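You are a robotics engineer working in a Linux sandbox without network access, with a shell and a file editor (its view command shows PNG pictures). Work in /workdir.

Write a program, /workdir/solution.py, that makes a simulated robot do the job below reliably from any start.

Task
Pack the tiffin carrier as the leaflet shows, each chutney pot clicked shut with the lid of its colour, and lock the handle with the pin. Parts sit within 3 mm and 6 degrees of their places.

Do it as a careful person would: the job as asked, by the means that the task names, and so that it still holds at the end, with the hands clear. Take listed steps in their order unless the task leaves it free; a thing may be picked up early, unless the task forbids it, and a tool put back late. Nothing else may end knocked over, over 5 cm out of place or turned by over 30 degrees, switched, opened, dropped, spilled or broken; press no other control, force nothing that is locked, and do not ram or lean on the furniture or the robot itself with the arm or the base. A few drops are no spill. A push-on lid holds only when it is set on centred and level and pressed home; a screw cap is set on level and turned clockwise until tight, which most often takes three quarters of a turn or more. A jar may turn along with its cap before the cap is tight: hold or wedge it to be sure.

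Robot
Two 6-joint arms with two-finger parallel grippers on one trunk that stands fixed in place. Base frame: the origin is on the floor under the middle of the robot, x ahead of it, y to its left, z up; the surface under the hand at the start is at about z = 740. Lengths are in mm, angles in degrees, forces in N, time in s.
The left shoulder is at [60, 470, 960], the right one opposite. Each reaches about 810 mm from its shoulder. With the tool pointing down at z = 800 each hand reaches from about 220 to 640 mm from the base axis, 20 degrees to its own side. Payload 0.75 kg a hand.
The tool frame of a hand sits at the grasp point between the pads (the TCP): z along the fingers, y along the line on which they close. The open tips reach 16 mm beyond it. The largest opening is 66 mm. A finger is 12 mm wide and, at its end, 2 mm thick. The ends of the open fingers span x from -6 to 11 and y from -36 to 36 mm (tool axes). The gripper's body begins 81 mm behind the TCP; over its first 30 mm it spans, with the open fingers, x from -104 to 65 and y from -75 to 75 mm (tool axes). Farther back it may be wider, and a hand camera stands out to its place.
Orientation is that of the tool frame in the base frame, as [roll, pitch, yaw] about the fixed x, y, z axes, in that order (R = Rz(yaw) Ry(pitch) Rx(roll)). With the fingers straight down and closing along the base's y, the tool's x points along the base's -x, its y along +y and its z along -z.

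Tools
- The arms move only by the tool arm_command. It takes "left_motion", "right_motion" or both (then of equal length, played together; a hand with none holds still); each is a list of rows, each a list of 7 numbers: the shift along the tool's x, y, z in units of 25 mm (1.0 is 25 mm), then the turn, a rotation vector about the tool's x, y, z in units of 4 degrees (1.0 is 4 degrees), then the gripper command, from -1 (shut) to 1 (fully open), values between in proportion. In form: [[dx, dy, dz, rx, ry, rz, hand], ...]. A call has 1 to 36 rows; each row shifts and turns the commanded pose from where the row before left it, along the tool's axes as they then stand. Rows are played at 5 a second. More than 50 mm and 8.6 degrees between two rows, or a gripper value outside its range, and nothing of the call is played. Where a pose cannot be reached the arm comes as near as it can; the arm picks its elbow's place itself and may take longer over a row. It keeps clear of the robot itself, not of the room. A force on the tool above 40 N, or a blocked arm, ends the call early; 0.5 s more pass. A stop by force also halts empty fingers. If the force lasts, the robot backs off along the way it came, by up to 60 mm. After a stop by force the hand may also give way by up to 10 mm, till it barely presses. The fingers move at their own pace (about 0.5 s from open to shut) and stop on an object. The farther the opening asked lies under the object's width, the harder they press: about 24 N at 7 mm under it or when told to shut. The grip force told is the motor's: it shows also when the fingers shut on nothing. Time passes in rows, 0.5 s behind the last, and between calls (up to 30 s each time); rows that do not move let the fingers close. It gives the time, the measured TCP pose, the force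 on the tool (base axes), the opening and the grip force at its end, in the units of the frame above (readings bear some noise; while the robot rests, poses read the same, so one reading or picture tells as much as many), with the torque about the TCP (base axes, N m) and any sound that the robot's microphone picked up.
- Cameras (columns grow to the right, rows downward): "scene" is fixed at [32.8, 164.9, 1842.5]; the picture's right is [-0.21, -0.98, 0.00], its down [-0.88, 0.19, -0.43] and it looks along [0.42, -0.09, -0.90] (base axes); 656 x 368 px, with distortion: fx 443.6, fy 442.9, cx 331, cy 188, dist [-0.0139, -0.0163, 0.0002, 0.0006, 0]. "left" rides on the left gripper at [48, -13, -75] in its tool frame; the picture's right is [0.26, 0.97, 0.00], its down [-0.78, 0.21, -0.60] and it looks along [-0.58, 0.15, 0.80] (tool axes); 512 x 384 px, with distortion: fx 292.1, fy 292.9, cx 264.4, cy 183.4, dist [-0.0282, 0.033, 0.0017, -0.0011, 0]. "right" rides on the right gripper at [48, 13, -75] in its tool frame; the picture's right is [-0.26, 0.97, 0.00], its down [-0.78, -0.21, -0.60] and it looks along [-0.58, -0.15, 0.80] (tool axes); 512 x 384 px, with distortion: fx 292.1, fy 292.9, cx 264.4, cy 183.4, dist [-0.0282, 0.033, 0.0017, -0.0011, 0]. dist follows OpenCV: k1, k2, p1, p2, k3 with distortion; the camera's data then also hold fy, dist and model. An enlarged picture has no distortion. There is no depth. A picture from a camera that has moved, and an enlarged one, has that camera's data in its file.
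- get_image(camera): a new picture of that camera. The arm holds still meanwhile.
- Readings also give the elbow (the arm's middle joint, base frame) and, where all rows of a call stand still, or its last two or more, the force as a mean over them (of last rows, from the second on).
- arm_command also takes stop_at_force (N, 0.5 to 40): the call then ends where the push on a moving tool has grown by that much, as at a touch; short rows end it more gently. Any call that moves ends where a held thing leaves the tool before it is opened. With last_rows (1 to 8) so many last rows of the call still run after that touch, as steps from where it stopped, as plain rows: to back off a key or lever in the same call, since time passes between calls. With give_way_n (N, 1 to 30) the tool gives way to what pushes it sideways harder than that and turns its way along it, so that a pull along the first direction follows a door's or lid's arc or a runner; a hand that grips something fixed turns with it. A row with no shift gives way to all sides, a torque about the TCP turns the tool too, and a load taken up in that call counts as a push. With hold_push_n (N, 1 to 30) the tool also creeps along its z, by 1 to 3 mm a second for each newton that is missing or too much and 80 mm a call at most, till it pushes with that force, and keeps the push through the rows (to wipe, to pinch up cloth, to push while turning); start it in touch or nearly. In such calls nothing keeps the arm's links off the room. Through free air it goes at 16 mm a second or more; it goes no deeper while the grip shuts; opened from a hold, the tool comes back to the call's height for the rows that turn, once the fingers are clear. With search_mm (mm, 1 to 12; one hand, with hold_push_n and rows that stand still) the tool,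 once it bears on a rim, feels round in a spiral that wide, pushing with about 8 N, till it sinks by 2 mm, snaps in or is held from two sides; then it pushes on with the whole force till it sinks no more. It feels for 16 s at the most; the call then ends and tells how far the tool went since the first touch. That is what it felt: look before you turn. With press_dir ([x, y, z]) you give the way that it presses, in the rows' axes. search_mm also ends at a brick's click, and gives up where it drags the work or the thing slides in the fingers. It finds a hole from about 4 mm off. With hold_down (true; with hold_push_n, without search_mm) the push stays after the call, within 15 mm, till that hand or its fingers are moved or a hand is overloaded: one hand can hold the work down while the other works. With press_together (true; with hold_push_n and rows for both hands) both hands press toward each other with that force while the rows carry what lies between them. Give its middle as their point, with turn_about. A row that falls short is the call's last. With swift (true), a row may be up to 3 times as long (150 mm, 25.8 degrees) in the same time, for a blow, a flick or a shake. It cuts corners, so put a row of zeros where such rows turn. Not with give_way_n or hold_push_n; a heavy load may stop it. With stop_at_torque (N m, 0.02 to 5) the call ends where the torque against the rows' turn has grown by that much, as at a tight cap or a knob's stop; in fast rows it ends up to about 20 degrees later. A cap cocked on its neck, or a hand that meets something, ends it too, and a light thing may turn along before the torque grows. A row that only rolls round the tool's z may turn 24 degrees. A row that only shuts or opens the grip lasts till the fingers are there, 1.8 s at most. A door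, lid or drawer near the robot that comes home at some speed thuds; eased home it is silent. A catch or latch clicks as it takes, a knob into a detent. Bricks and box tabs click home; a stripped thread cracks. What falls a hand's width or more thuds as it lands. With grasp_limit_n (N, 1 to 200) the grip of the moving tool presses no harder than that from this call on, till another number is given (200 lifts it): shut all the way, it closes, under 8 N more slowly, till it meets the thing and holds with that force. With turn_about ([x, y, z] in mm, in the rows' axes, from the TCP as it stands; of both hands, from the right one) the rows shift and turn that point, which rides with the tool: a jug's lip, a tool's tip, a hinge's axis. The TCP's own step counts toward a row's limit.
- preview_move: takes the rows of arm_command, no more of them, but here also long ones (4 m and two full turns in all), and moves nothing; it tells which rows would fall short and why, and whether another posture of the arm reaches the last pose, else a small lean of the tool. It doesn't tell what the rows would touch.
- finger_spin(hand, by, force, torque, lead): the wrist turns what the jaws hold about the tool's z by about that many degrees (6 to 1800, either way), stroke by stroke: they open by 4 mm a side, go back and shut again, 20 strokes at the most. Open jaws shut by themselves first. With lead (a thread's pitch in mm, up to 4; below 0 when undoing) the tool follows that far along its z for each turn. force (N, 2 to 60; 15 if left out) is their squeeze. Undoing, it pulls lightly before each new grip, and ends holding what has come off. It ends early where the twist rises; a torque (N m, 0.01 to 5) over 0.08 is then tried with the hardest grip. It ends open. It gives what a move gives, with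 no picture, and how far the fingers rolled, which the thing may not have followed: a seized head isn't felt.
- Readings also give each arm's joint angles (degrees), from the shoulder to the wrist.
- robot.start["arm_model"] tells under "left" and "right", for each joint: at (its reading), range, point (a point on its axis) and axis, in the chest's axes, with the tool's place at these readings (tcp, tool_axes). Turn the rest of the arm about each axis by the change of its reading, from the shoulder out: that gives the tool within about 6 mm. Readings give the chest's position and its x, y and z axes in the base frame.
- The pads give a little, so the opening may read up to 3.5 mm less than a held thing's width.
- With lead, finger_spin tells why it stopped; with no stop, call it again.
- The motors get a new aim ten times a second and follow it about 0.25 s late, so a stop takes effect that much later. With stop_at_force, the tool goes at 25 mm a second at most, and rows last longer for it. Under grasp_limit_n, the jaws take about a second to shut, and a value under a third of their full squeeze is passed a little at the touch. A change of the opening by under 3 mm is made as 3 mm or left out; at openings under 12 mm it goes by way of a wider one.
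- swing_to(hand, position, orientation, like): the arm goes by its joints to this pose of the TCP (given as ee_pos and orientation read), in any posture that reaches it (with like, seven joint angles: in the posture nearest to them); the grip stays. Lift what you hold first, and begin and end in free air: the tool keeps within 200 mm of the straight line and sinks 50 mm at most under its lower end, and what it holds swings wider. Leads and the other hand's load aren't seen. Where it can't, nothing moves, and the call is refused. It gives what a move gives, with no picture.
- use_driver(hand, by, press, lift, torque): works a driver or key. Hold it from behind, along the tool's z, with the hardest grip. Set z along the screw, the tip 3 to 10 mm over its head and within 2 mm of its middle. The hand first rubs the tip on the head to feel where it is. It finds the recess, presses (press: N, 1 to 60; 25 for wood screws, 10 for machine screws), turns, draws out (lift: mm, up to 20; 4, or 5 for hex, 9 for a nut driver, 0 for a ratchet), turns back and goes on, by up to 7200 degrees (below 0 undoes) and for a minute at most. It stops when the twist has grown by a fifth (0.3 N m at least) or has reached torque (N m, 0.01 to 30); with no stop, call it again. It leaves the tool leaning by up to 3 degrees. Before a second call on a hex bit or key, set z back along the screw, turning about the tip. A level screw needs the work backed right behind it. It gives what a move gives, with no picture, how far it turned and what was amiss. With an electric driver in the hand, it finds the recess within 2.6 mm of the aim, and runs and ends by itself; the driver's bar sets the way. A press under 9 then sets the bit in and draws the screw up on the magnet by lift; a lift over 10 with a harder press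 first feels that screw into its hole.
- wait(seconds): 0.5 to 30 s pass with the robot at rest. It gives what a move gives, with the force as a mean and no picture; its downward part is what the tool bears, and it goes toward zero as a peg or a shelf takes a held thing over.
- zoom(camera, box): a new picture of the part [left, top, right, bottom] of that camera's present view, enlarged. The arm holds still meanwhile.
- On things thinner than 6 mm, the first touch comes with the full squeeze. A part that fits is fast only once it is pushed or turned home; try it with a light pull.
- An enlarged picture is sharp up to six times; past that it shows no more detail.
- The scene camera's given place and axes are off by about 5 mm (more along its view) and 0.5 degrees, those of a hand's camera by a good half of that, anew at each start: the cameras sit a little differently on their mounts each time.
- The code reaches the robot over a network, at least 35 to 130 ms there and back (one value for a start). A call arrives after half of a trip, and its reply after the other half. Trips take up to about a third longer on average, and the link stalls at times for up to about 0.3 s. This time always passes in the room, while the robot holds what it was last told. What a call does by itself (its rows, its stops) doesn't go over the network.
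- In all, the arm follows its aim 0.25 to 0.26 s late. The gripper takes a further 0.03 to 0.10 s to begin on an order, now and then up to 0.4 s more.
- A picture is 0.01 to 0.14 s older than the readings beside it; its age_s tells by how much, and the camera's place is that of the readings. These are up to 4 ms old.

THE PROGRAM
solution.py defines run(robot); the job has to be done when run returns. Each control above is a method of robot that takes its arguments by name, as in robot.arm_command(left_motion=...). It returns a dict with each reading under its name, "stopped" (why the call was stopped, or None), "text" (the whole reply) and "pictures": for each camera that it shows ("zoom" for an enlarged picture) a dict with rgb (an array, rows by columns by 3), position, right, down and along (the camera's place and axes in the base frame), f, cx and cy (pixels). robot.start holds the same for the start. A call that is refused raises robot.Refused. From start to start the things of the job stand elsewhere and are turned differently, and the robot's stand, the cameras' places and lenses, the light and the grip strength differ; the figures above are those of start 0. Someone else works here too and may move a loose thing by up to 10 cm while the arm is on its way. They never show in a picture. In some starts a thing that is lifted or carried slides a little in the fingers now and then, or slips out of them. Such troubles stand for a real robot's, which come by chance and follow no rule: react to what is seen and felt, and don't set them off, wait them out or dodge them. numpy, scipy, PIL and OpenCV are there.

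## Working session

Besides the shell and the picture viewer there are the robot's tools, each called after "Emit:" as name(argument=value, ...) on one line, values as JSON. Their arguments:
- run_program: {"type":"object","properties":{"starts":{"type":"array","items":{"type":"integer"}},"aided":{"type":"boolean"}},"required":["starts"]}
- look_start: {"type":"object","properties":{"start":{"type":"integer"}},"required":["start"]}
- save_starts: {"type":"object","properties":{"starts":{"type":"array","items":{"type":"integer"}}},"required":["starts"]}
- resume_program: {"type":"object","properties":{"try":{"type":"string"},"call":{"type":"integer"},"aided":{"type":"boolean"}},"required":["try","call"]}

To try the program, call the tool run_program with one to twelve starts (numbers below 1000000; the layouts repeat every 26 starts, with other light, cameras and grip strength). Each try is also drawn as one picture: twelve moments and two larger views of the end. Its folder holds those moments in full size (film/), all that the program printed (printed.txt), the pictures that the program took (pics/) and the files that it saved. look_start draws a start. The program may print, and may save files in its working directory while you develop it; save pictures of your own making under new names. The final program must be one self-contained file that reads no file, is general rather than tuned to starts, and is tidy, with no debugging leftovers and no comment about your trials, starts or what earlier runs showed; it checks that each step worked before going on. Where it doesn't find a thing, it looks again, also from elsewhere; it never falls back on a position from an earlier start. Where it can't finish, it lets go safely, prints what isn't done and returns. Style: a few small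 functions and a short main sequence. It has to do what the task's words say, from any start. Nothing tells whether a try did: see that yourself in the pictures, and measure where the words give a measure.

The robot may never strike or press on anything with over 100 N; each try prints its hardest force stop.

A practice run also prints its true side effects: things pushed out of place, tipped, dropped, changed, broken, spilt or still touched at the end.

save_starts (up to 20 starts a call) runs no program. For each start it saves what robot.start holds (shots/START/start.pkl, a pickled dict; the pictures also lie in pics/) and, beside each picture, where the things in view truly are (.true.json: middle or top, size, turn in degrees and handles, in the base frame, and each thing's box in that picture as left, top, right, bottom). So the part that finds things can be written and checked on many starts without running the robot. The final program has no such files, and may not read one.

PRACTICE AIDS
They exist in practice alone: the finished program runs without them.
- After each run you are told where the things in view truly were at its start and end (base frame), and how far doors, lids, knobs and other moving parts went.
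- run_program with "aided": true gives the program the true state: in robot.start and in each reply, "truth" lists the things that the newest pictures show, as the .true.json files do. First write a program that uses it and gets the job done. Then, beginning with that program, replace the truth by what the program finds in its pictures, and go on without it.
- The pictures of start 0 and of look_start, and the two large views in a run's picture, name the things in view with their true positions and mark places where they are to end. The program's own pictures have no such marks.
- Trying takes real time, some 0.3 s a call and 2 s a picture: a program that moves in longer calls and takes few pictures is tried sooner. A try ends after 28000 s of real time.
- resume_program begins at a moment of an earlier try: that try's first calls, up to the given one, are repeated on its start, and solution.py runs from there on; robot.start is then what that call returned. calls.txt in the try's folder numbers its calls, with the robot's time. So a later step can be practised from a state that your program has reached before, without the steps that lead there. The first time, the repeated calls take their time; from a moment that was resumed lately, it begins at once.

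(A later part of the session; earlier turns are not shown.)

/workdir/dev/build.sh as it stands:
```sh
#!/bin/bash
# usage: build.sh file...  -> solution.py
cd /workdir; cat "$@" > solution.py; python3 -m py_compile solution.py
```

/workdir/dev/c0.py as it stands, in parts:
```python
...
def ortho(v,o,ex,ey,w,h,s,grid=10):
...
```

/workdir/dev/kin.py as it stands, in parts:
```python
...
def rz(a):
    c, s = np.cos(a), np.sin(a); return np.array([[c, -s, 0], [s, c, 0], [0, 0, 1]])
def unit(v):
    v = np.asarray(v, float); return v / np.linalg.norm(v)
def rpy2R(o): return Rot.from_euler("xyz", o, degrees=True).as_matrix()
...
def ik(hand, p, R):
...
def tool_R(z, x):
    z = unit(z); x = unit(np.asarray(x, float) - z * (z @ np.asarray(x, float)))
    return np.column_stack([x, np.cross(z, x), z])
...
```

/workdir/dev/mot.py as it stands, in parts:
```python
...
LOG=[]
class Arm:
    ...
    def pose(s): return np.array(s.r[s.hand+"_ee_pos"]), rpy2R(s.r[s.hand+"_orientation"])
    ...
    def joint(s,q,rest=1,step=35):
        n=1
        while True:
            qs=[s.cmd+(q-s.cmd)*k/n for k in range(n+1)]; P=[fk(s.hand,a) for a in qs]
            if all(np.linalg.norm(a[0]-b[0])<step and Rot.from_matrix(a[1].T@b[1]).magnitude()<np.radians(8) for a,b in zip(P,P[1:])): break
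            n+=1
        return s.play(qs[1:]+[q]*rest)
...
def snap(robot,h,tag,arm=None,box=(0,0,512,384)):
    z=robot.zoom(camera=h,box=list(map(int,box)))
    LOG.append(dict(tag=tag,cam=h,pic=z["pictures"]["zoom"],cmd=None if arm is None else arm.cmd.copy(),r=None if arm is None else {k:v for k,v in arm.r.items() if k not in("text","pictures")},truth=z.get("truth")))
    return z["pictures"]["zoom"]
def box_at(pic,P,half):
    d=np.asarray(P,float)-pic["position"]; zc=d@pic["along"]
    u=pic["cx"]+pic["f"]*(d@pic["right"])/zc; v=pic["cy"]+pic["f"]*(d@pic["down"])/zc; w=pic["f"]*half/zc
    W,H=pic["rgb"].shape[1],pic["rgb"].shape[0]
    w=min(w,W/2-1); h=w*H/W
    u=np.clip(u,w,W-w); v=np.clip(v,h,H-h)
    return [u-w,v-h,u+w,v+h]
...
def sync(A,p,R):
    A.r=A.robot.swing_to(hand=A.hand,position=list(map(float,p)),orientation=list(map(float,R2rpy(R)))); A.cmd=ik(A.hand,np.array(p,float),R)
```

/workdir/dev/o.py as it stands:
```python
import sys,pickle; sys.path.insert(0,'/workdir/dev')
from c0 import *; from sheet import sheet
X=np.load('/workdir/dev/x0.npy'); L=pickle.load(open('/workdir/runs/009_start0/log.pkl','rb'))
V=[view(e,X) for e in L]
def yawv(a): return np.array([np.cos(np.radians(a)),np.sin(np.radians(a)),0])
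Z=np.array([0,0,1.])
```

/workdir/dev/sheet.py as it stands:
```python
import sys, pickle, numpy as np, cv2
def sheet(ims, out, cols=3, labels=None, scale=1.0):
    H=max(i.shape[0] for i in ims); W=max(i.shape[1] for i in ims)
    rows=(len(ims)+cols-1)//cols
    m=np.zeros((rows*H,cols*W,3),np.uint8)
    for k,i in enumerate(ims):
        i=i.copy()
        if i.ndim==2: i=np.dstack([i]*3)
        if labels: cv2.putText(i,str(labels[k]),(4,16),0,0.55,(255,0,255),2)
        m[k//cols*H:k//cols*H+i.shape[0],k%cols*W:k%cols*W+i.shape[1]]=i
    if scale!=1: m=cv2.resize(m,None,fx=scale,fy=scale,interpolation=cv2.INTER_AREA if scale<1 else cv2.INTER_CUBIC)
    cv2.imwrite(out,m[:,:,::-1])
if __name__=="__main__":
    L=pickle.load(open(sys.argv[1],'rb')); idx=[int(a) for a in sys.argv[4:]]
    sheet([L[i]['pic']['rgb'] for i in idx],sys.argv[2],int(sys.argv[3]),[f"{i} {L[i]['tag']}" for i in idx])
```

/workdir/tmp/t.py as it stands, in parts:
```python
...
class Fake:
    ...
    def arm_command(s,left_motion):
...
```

View /workdir/tmp/a.png

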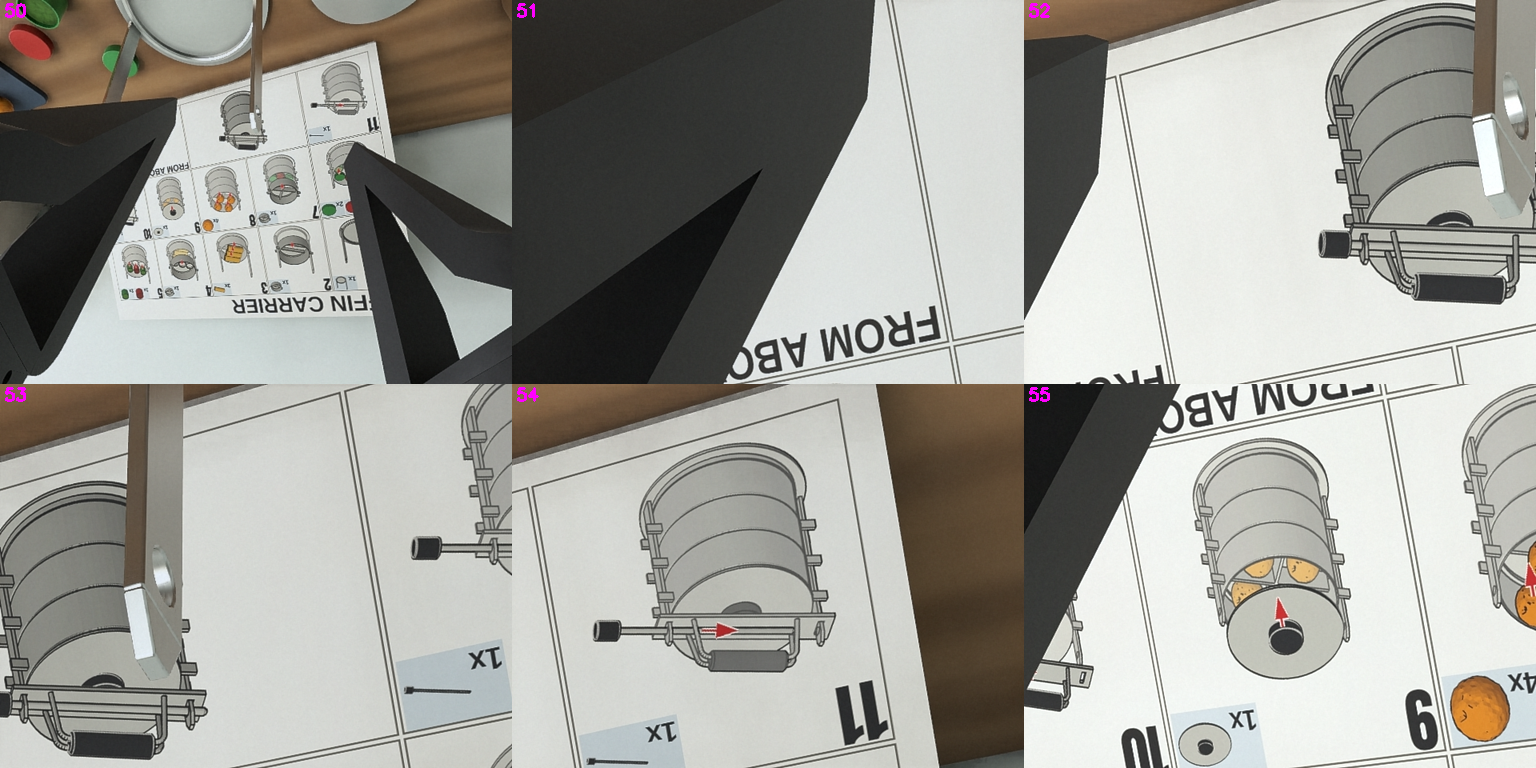

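View /workdir/tmp/b.png

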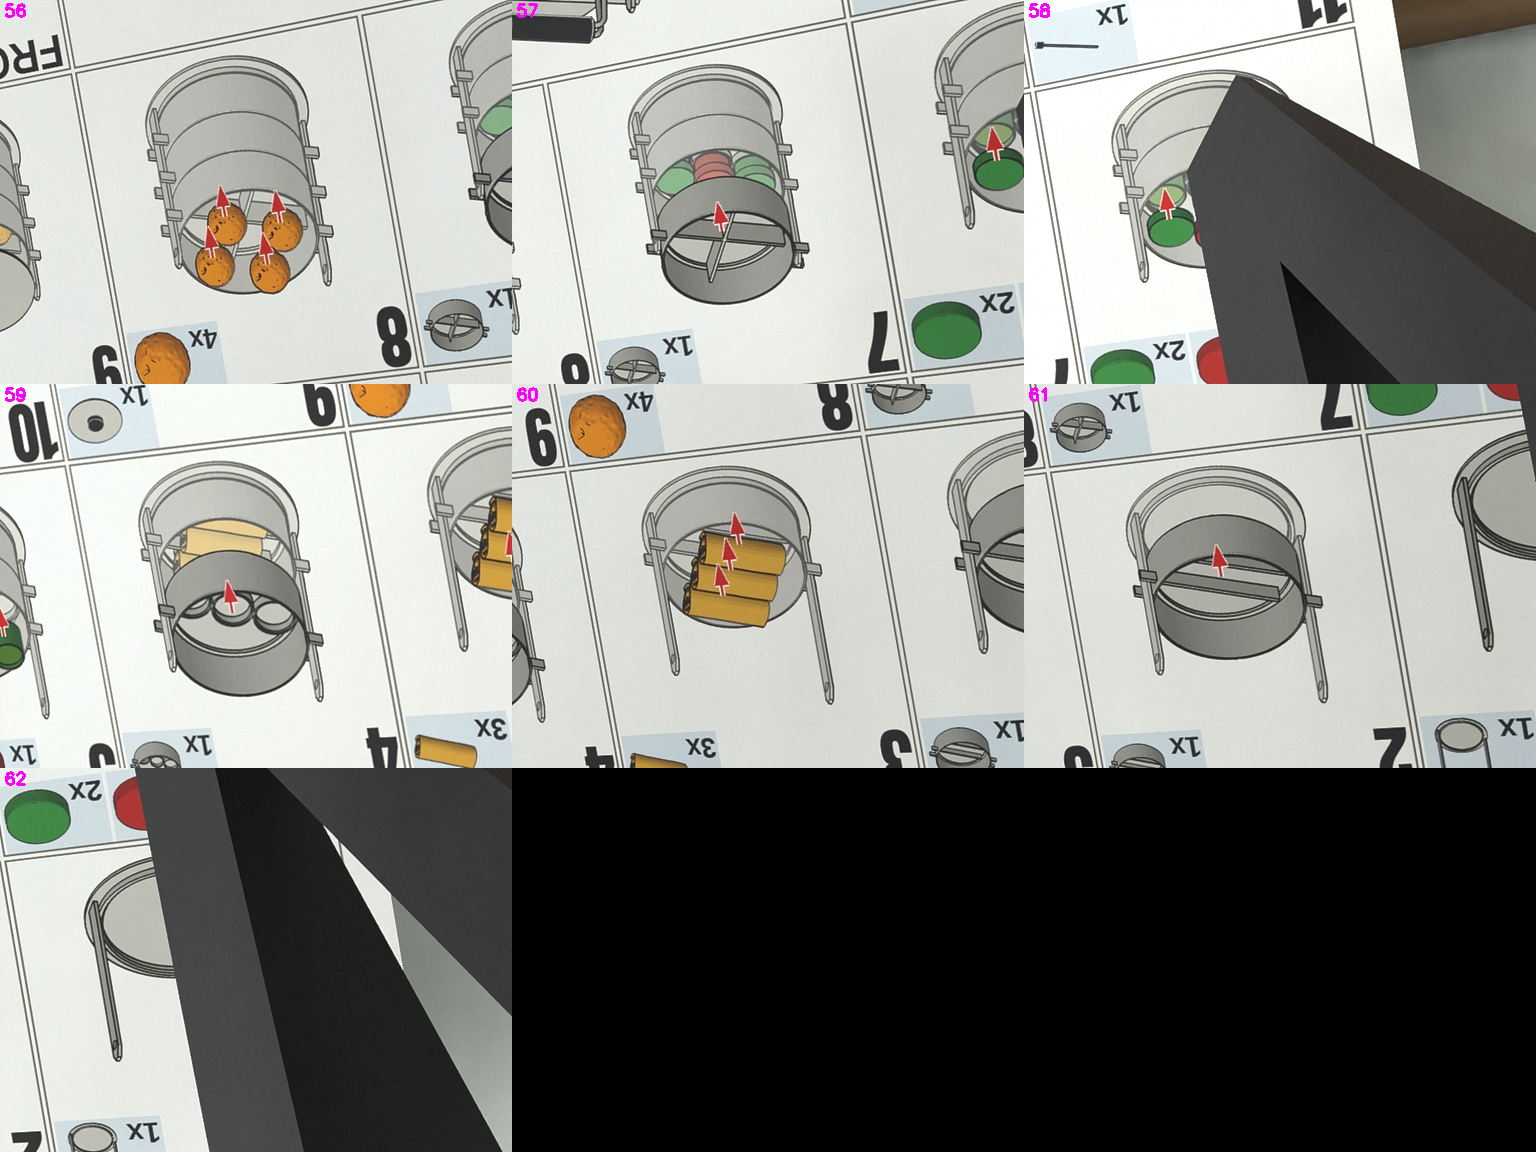

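```bash
cd /workdir; python3 - <<'E'
exec(open('dev/o.py').read())
I=[16,17,18,19,20,21,22,23,24,25,26,27]
sheet([L[i]['pic']['rgb'] for i in I],'tmp/a.png',4,I,0.85)
I=[28,29,30,31,32,33,34,35,36,37,38,39]
sheet([L[i]['pic']['rgb'] for i in I],'tmp/b.png',4,I,0.85)
I=[40,41,42,43,44,45,46,47,48,49,12,13]
sheet([L[i]['pic']['rgb'] for i in I],'tmp/c.png',4,I,0.85)
E
```

```text
(no output)
```

View /workdir/tmp/a.png

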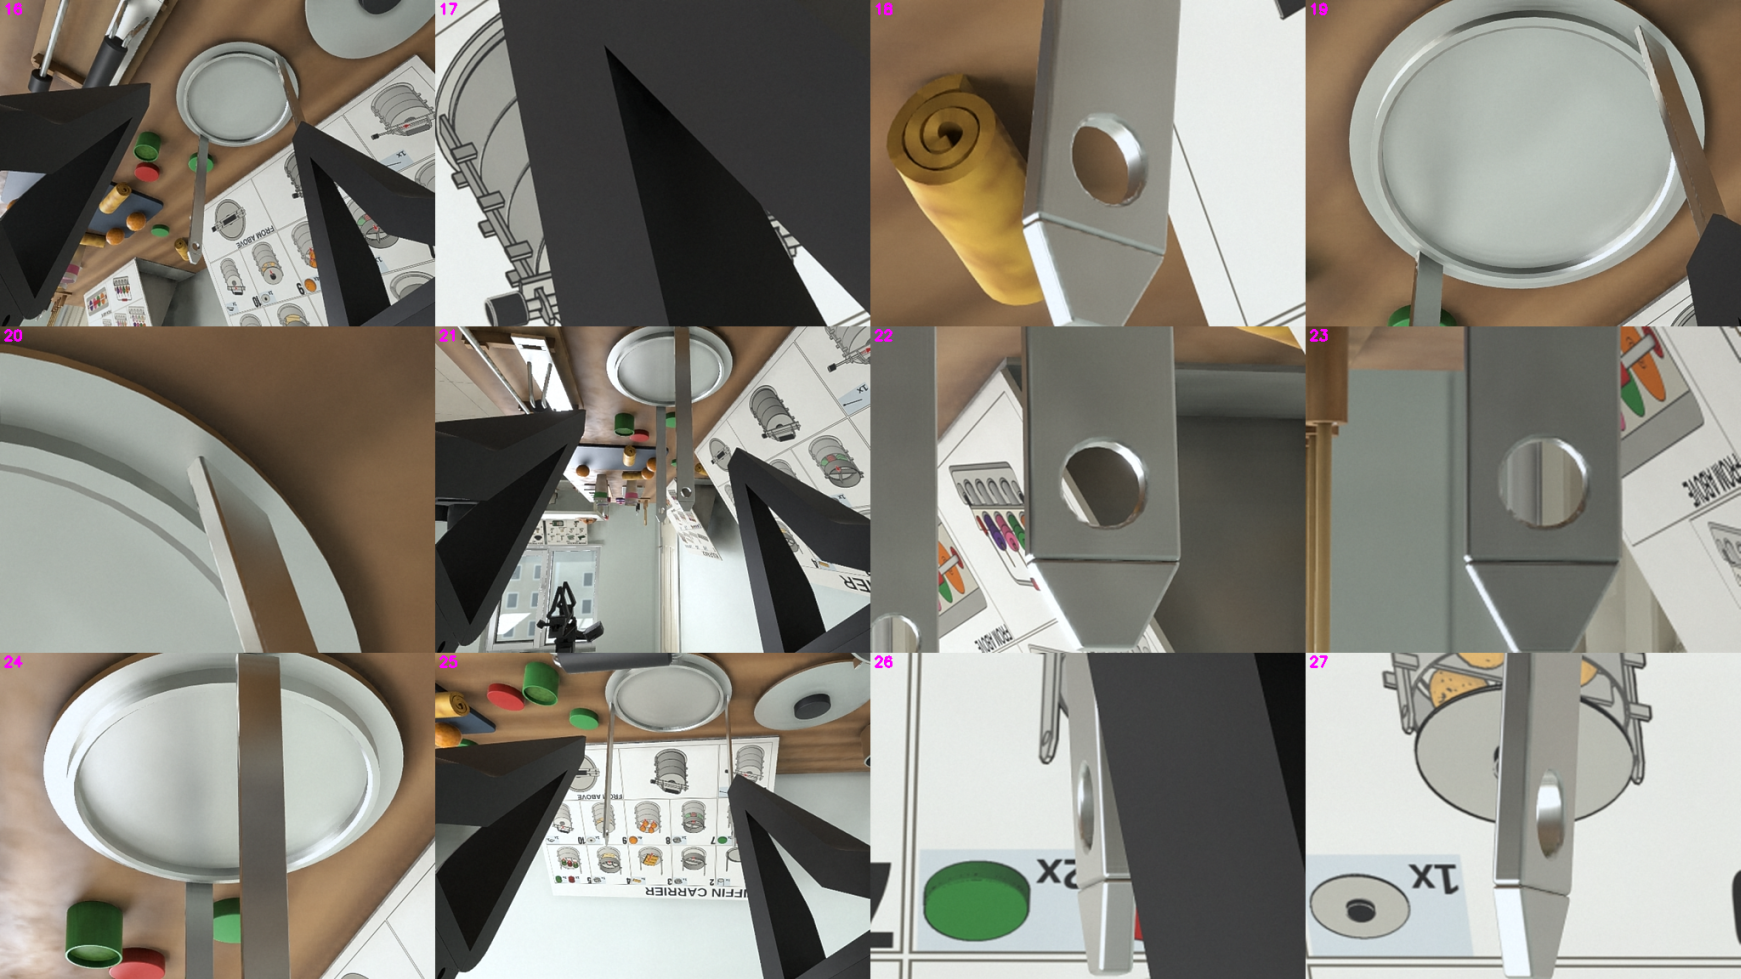

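View /workdir/tmp/b.png

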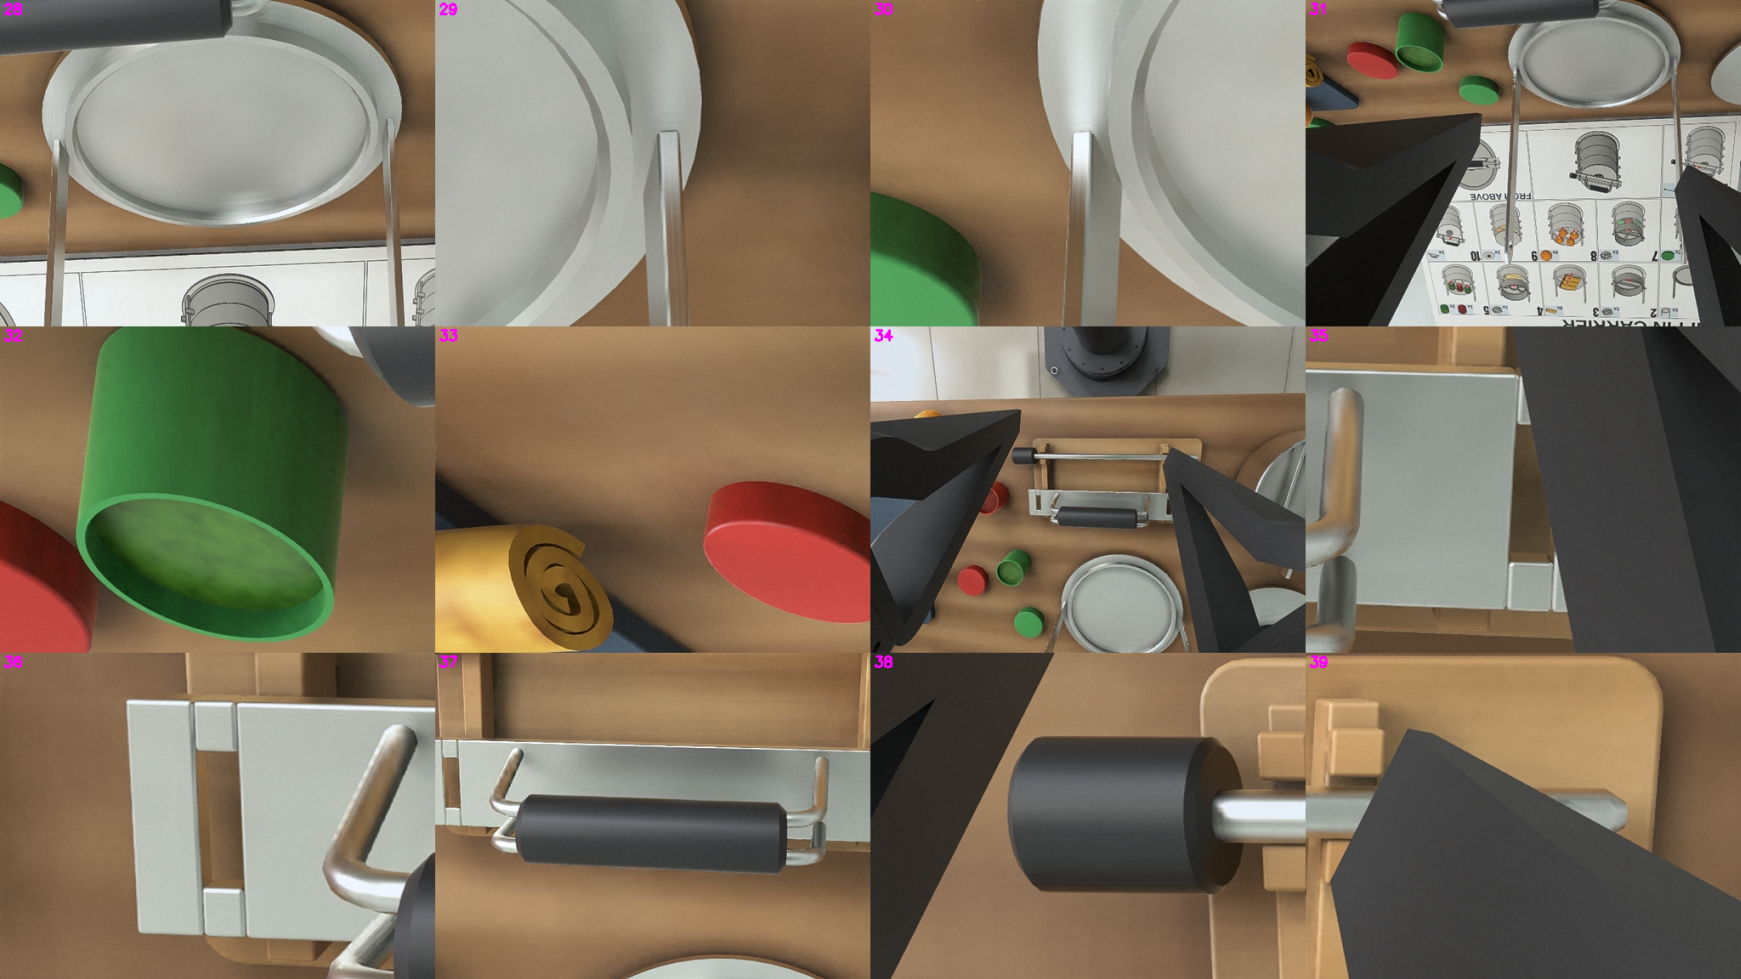

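View /workdir/tmp/c.png

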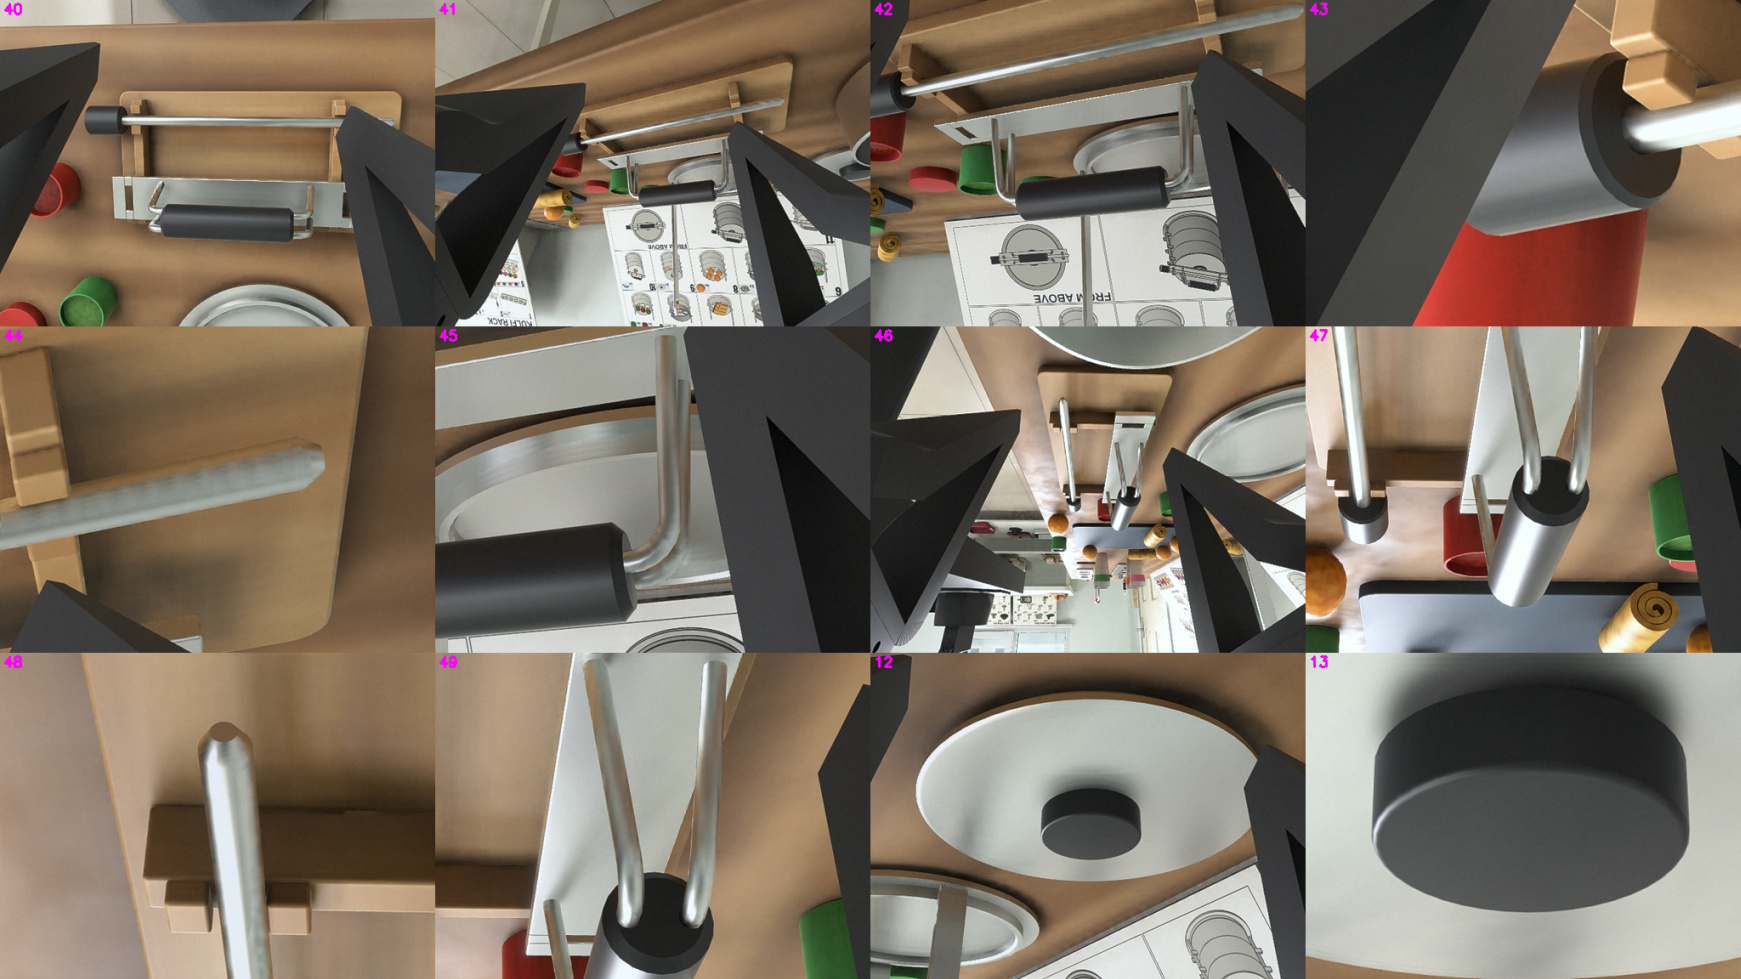

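```bash
cd /workdir; python3 - <<'E'
exec(open('dev/o.py').read())
for i in (16,21,25,34,41,46,50):
    print(i,[(t['name'],t['centre'],t['size'],t.get('yaw')) for t in L[i]['truth'] if t['name'] in('tiffin carrier','carrying handle')])
print(L[34]['truth'][0])
E
cat shots/0/pics/*scene*.true.json | head -60
```

```text
16 [('tiffin carrier', [545.0, 80.0, 827.0], [144.0, 144.0, 174.0], -90.0), ('carrying handle', [410.0, 59.0, 786.0], [156.0, 28.0, 53.0], -90.0)]
21 [('tiffin carrier', [545.0, 80.0, 827.0], [144.0, 144.0, 174.0], -90.0), ('carrying handle', [410.0, 59.0, 786.0], [156.0, 28.0, 53.0], -90.0)]
25 [('tiffin carrier', [545.0, 80.0, 827.0], [144.0, 144.0, 174.0], -90.0), ('carrying handle', [410.0, 59.0, 786.0], [156.0, 28.0, 53.0], -90.0)]
34 [('tiffin carrier', [545.0, 80.0, 827.0], [144.0, 144.0, 174.0], -90.0), ('carrying handle', [410.0, 59.0, 786.0], [156.0, 28.0, 53.0], -90.0)]
41 [('tiffin carrier', [545.0, 80.0, 827.0], [144.0, 144.0, 174.0], -90.0), ('carrying handle', [410.0, 59.0, 786.0], [156.0, 28.0, 53.0], -90.0)]
46 [('tiffin carrier', [545.0, 80.0, 827.0], [144.0, 144.0, 174.0], -90.0), ('carrying handle', [410.0, 59.0, 786.0], [156.0, 28.0, 53.0], -90.0)]
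50 [('tiffin carrier', [545.0, 80.0, 827.0], [144.0, 144.0, 174.0], -90.0), ('carrying handle', [410.0, 59.0, 786.0], [156.0, 28.0, 53.0], -90.0)]
{'name': 'tiffin carrier', 'centre': [545.0, 80.0, 827.0], 'size': [144.0, 144.0, 174.0], 'yaw': -90.0, 'tilt': 0, 'foot_top_z': [740.0, 914.0]}
{"time_s": 0.0, "things": [{"name": "tiffin carrier", "centre": [545.0, 80.0, 827.0], "size": [144.0, 144.0, 174.0], "yaw": -90.0, "tilt": 0, "foot_top_z": [740.0, 914.0], "box": [297, 152, 353, 206]}, {"name": "ribbed tin", "centre": [397.0, 255.0, 764.0], "size": [150.0, 123.0, 48.0], "yaw": 171.0, "tilt": 0, "foot_top_z": [740.0, 788.0], "box": [256, 233, 295, 277]}, {"name": "three well tin", "centre": [407.0, 454.0, 764.0], "size": [150.0, 123.0, 48.0], "yaw": -120.0, "tilt": 0, "foot_top_z": [740.0, 788.0], "box": [160, 234, 218, 286]}, {"name": "quartered tin", "centre": [625.0, 411.0, 764.0], "size": [150.0, 123.0, 48.0], "yaw": -175.0, "tilt": 0, "foot_top_z": [740.0, 788.0], "box": [175, 155, 226, 205]}, {"name": "cheela roll", "centre": [712.0, -301.0, 753.0], "size": [69.0, 26.0, 25.0], "yaw": -41.0, "tilt": 0, "foot_top_z": [740.0, 765.0], "box": [432, 102, 450, 124]}, {"name": "cheela roll", "centre": [521.0, -383.0, 753.0], "size": [69.0, 26.0, 25.0], "yaw": 14.0, "tilt": 0, "foot_top_z": [740.0, 765.0]}, {"name": "cheela roll", "centre": [503.0, -182.0, 761.0], "size": [69.0, 26.0, 25.0], "yaw": -91.0, "tilt": 0, "foot_top_z": [748.0, 773.0], "box": [410, 176, 431, 188]}, {"name": "laddoo", "centre": [385.0, -310.0, 764.0], "size": [34.0, 34.0, 33.0], "yaw": -90.0, "tilt": 0, "foot_top_z": [748.0, 781.0], "box": [476, 205, 490, 218]}, {"name": "laddoo", "centre": [330.0, -128.0, 756.0], "size": [34.0, 34.0, 33.0], "yaw": -4.0, "tilt": 0, "foot_top_z": [740.0, 773.0], "box":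 [415, 238, 429, 252]}, {"name": "laddoo", "centre": [555.0, -310.0, 764.0], "size": [34.0, 34.0, 33.0], "yaw": -90.0, "tilt": 0, "foot_top_z": [748.0, 781.0]}, {"name": "laddoo", "centre": [562.0, -226.0, 764.0], "size": [34.0, 34.0, 33.0], "yaw": -90.0, "tilt": 0, "foot_top_z": [748.0, 781.0], "box": [426, 153, 438, 164]}, {"name": "green chutney pot", "centre": [493.0, -45.0, 753.0], "size": [32.0, 32.0, 27.0], "yaw": 96.0, "tilt": 0, "foot_top_z": [740.0, 767.0], "box": [369, 187, 382, 202]}, {"name": "red chutney pot", "centre": [408.0, -68.0, 753.0], "size": [32.0, 32.0, 27.0], "yaw": 149.0, "tilt": 0, "foot_top_z": [740.0, 767.0], "box": [385, 214, 398, 229]}, {"name": "green chutney pot", "centre": [317.0, -278.0, 753.0], "size": [32.0, 32.0, 27.0], "yaw": 2.0, "tilt": 0, "foot_top_z": [740.0, 767.0], "box": [472, 231, 487, 246]}, {"name": "tiffin lid", "centre": [562.0, 246.0, 749.0], "size": [124.0, 124.0, 19.0], "yaw": -87.0, "tilt": 0, "foot_top_z": [740.0, 759.0], "box": [242, 173, 286, 214]}, {"name": "carrying handle", "centre": [410.0, 59.0, 786.0], "size": [156.0, 28.0, 53.0], "yaw": -90.0, "tilt": 0, "foot_top_z": [760.0, 813.0], "box": [314, 218, 375, 241]}]}
```

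```bash
cd /workdir; python3 - <<'E'
exec(open('dev/o.py').read())
ex=np.array([1.,0,0]); ey=np.array([0,1.,0])
ims=[ortho(V[22],(545,80+68.5,900),ex,Z,16,16,15,5),ortho(V[23],(545,80-65.5,900),ex,Z,16,16,15,5),ortho(V[18],(545,80-65.5,900),ex,Z,16,16,15,5),
 ortho(V[26],(539,80+67,900),ey,Z,16,16,15,5),ortho(V[27],(539,80-67,900),ey,Z,16,16,15,5),ortho(V[29],(539,80+67,745),ey,Z,16,16,15,5),ortho(V[30],(539,80-67,745),ey,Z,16,16,15,5),
 ortho(V[36],(410,59-67,763),ey,-ex,16,16,15,5)]
sheet(ims,'tmp/a.png',4,'22 23 18 26 27 29 30 36'.split(),0.9)
E
```

```text
(no output)
```

View /workdir/tmp/a.png

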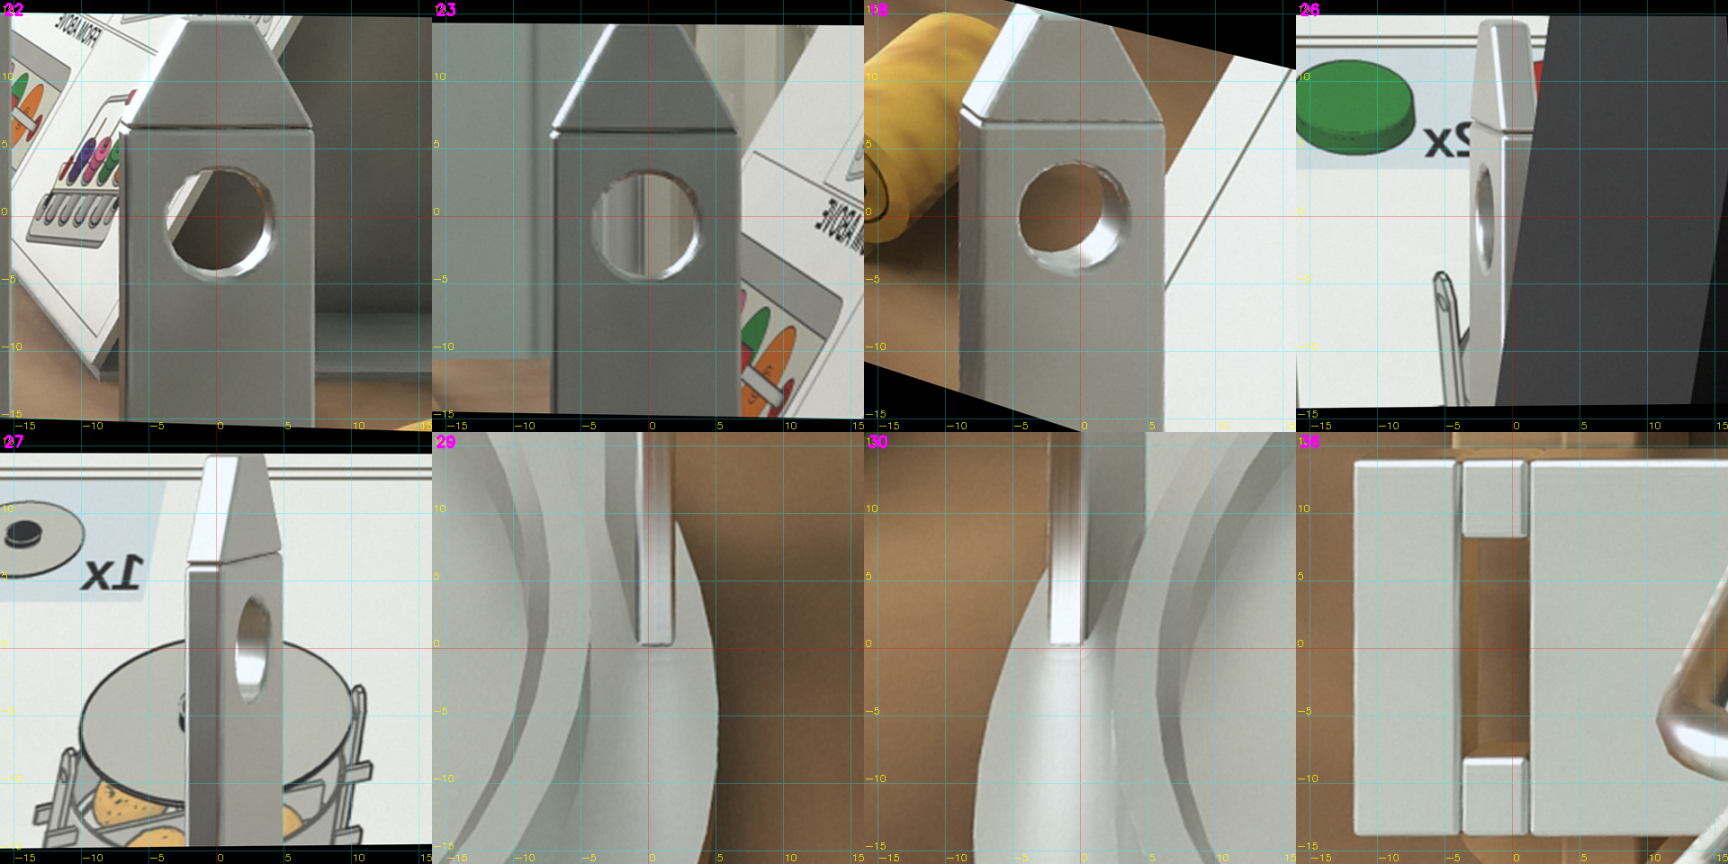

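```bash
cd /workdir; cat > dev/x6.py <<'E'
def run(robot):
    A=Arm(robot,"left"); sc=robot.zoom(camera="scene",box=[0,0,656,368])["pictures"]["zoom"]
    c=np.array(sc["position"]); P=np.array([420.,330,1130])
    v=unit(P-c); z=unit(np.array([1.,-0.3,0])); z=unit(z-v*(v@z))
    z=unit(z)
    # wrist bent down a little to stay off the singularity
    R0=tool_R(z,v)
    q=ik("left",P+z*80,R0); print(np.degrees(q))
    A.joint(ik("left",np.array([400.,300,1100]),rpy2R([180,-40,180])))
    first=True
    for g in (1.0,-1.0):
        for a in (range(-150,181,30) if g>0 else (180,90,0,-90)):
            R=R0@rz(np.radians(a)); A.grip=g
            try: sync(A,P+z*80,R)
            except robot.Refused as e: print(a,"refused",e); continue
            A.r=robot.arm_command(left_motion=[[0,0,0,0,0,0,g]]*4)
            p,Rr=A.pose()
            snap(robot,"scene",f"g{g}_{a}",A,box_at(sc,p-Rr[:,2]*90,230))
    for g in (1,0.5,0,-0.5,-0.8,-1):
        A.r=robot.arm_command(left_motion=[[0,0,0,0,0,0,g]]*4); print(g,A.r["left_opening"])
        snap(robot,"left",f"f{g}",A)
    pickle.dump(LOG,open("log.pkl","wb"))
E
dev/build.sh dev/kin.py dev/mot.py dev/x6.py
python3 - <<'E'
import sys,pickle; sys.path.insert(0,'dev')
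from sheet import sheet
L=pickle.load(open('runs/005_start7/log.pkl','rb')); print(len(L),[e['tag'] for e in L][:90:3])
sheet([e['pic']['rgb'] for e in L[:48:2]],'tmp/a.png',6,list(range(0,48,2)),0.55)
E
```

```text
90 ['v0', 'v3', 'v6', 'v9', 'b3+1', 'b4-1', 'v10', 'v13', 'v16', 'v19', 'b3+1', 'b4-1', 'v20', 'v23', 'v26', 'v29', 'b3+1', 'b4-1', 'v30', 'v33', 'v36', 'v39', 'b3+1', 'b4-1', 'v40', 'v43', 'v46', 'v49', 'b3+1', 'b4-1']
```

Emit:
run_program(starts=[0], aided=true)

```text
start 0: the program ran to its end; ended at 12 s after 30 calls; force stops 0; side effects: none; picture: runs/010_start0/film.png
truly, at the start (base frame, mm): tiffin carrier middle [545.0, 80.0, 827.0], turned -90.0 degrees; ribbed tin middle [397.0, 255.0, 764.0], turned 171.0 degrees; three well tin middle [407.0, 454.0, 764.0], turned -120.0 degrees; quartered tin middle [625.0, 411.0, 764.0], turned -175.0 degrees; cheela roll middle [712.0, -301.0, 753.0], turned -41.0 degrees; cheela roll middle [521.0, -383.0, 753.0], turned 14.0 degrees; cheela roll middle [503.0, -182.0, 761.0], turned -91.0 degrees; laddoo middle [385.0, -310.0, 764.0], turned -90.0 degrees; laddoo middle [330.0, -128.0, 756.0], turned -4.0 degrees; laddoo middle [555.0, -310.0, 764.0], turned -90.0 degrees; laddoo middle [562.0, -226.0, 764.0], turned -90.0 degrees; green chutney pot middle [493.0, -45.0, 753.0], turned 96.0 degrees; red chutney pot middle [408.0, -68.0, 753.0], turned 149.0 degrees; green chutney pot middle [317.0, -278.0, 753.0], turned 2.0 degrees; tiffin lid middle [562.0, 246.0, 749.0], turned -87.0 degrees; carrying handle middle [410.0, 59.0, 786.0], turned -90.0 degrees
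truly, at the end (base frame, mm): tiffin carrier middle [545.0, 80.0, 827.0], turned -90.0 degrees; ribbed tin middle [397.0, 255.0, 764.0], turned 171.0 degrees; three well tin middle [407.0, 454.0, 764.0], turned -120.0 degrees; quartered tin middle [625.0, 411.0, 764.0], turned -175.0 degrees; cheela roll middle [712.0, -301.0, 753.0], turned -41.0 degrees; cheela roll middle [521.0, -383.0, 753.0], turned 14.0 degrees; cheela roll middle [503.0, -182.0, 761.0], turned -91.0 degrees; laddoo middle [385.0, -310.0, 764.0], turned -90.0 degrees; laddoo middle [330.0, -128.0, 756.0], turned -4.0 degrees; laddoo middle [555.0, -310.0, 764.0], turned -90.0 degrees; laddoo middle [562.0, -226.0, 764.0], turned -90.0 degrees; green chutney pot middle [493.0, -45.0, 753.0], turned 96.0 degrees; red chutney pot middle [408.0, -68.0, 753.0], turned 149.0 degrees; green chutney pot middle [317.0, -278.0, 753.0], turned 2.0 degrees; tiffin lid middle [562.0, 246.0, 749.0], turned -87.0 degrees; carrying handle middle [410.0, 59.0, 786.0], turned -90.0 degrees
[ -19.63688486   -4.92631747  131.26430933 -173.85049959   58.02283444
 -162.98784367]
-150 refused it found no way there; nothing moved
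-120 refused it found no way there; nothing moved
-90 refused it found no way there; nothing moved
-60 refused it found no way there; nothing moved
-30 refused it found no way there; nothing moved
0 refused it found no way there; nothing moved
30 refused it found no way there; nothing moved
60 refused it found no way there; nothing moved
90 refused it found no way there; nothing moved
120 refused it found no way there; nothing moved
150 refused it found no way there; nothing moved
180 refused it found no way there; nothing moved
180 refused it found no way there; nothing moved
90 refused it found no way there; nothing moved
0 refused it found no way there; nothing moved
-90 refused it found no way there; nothing moved
1 66.0
0.5 50.0
0 33.0
-0.5 17.0
-0.8 6.1
-1 0.0
```

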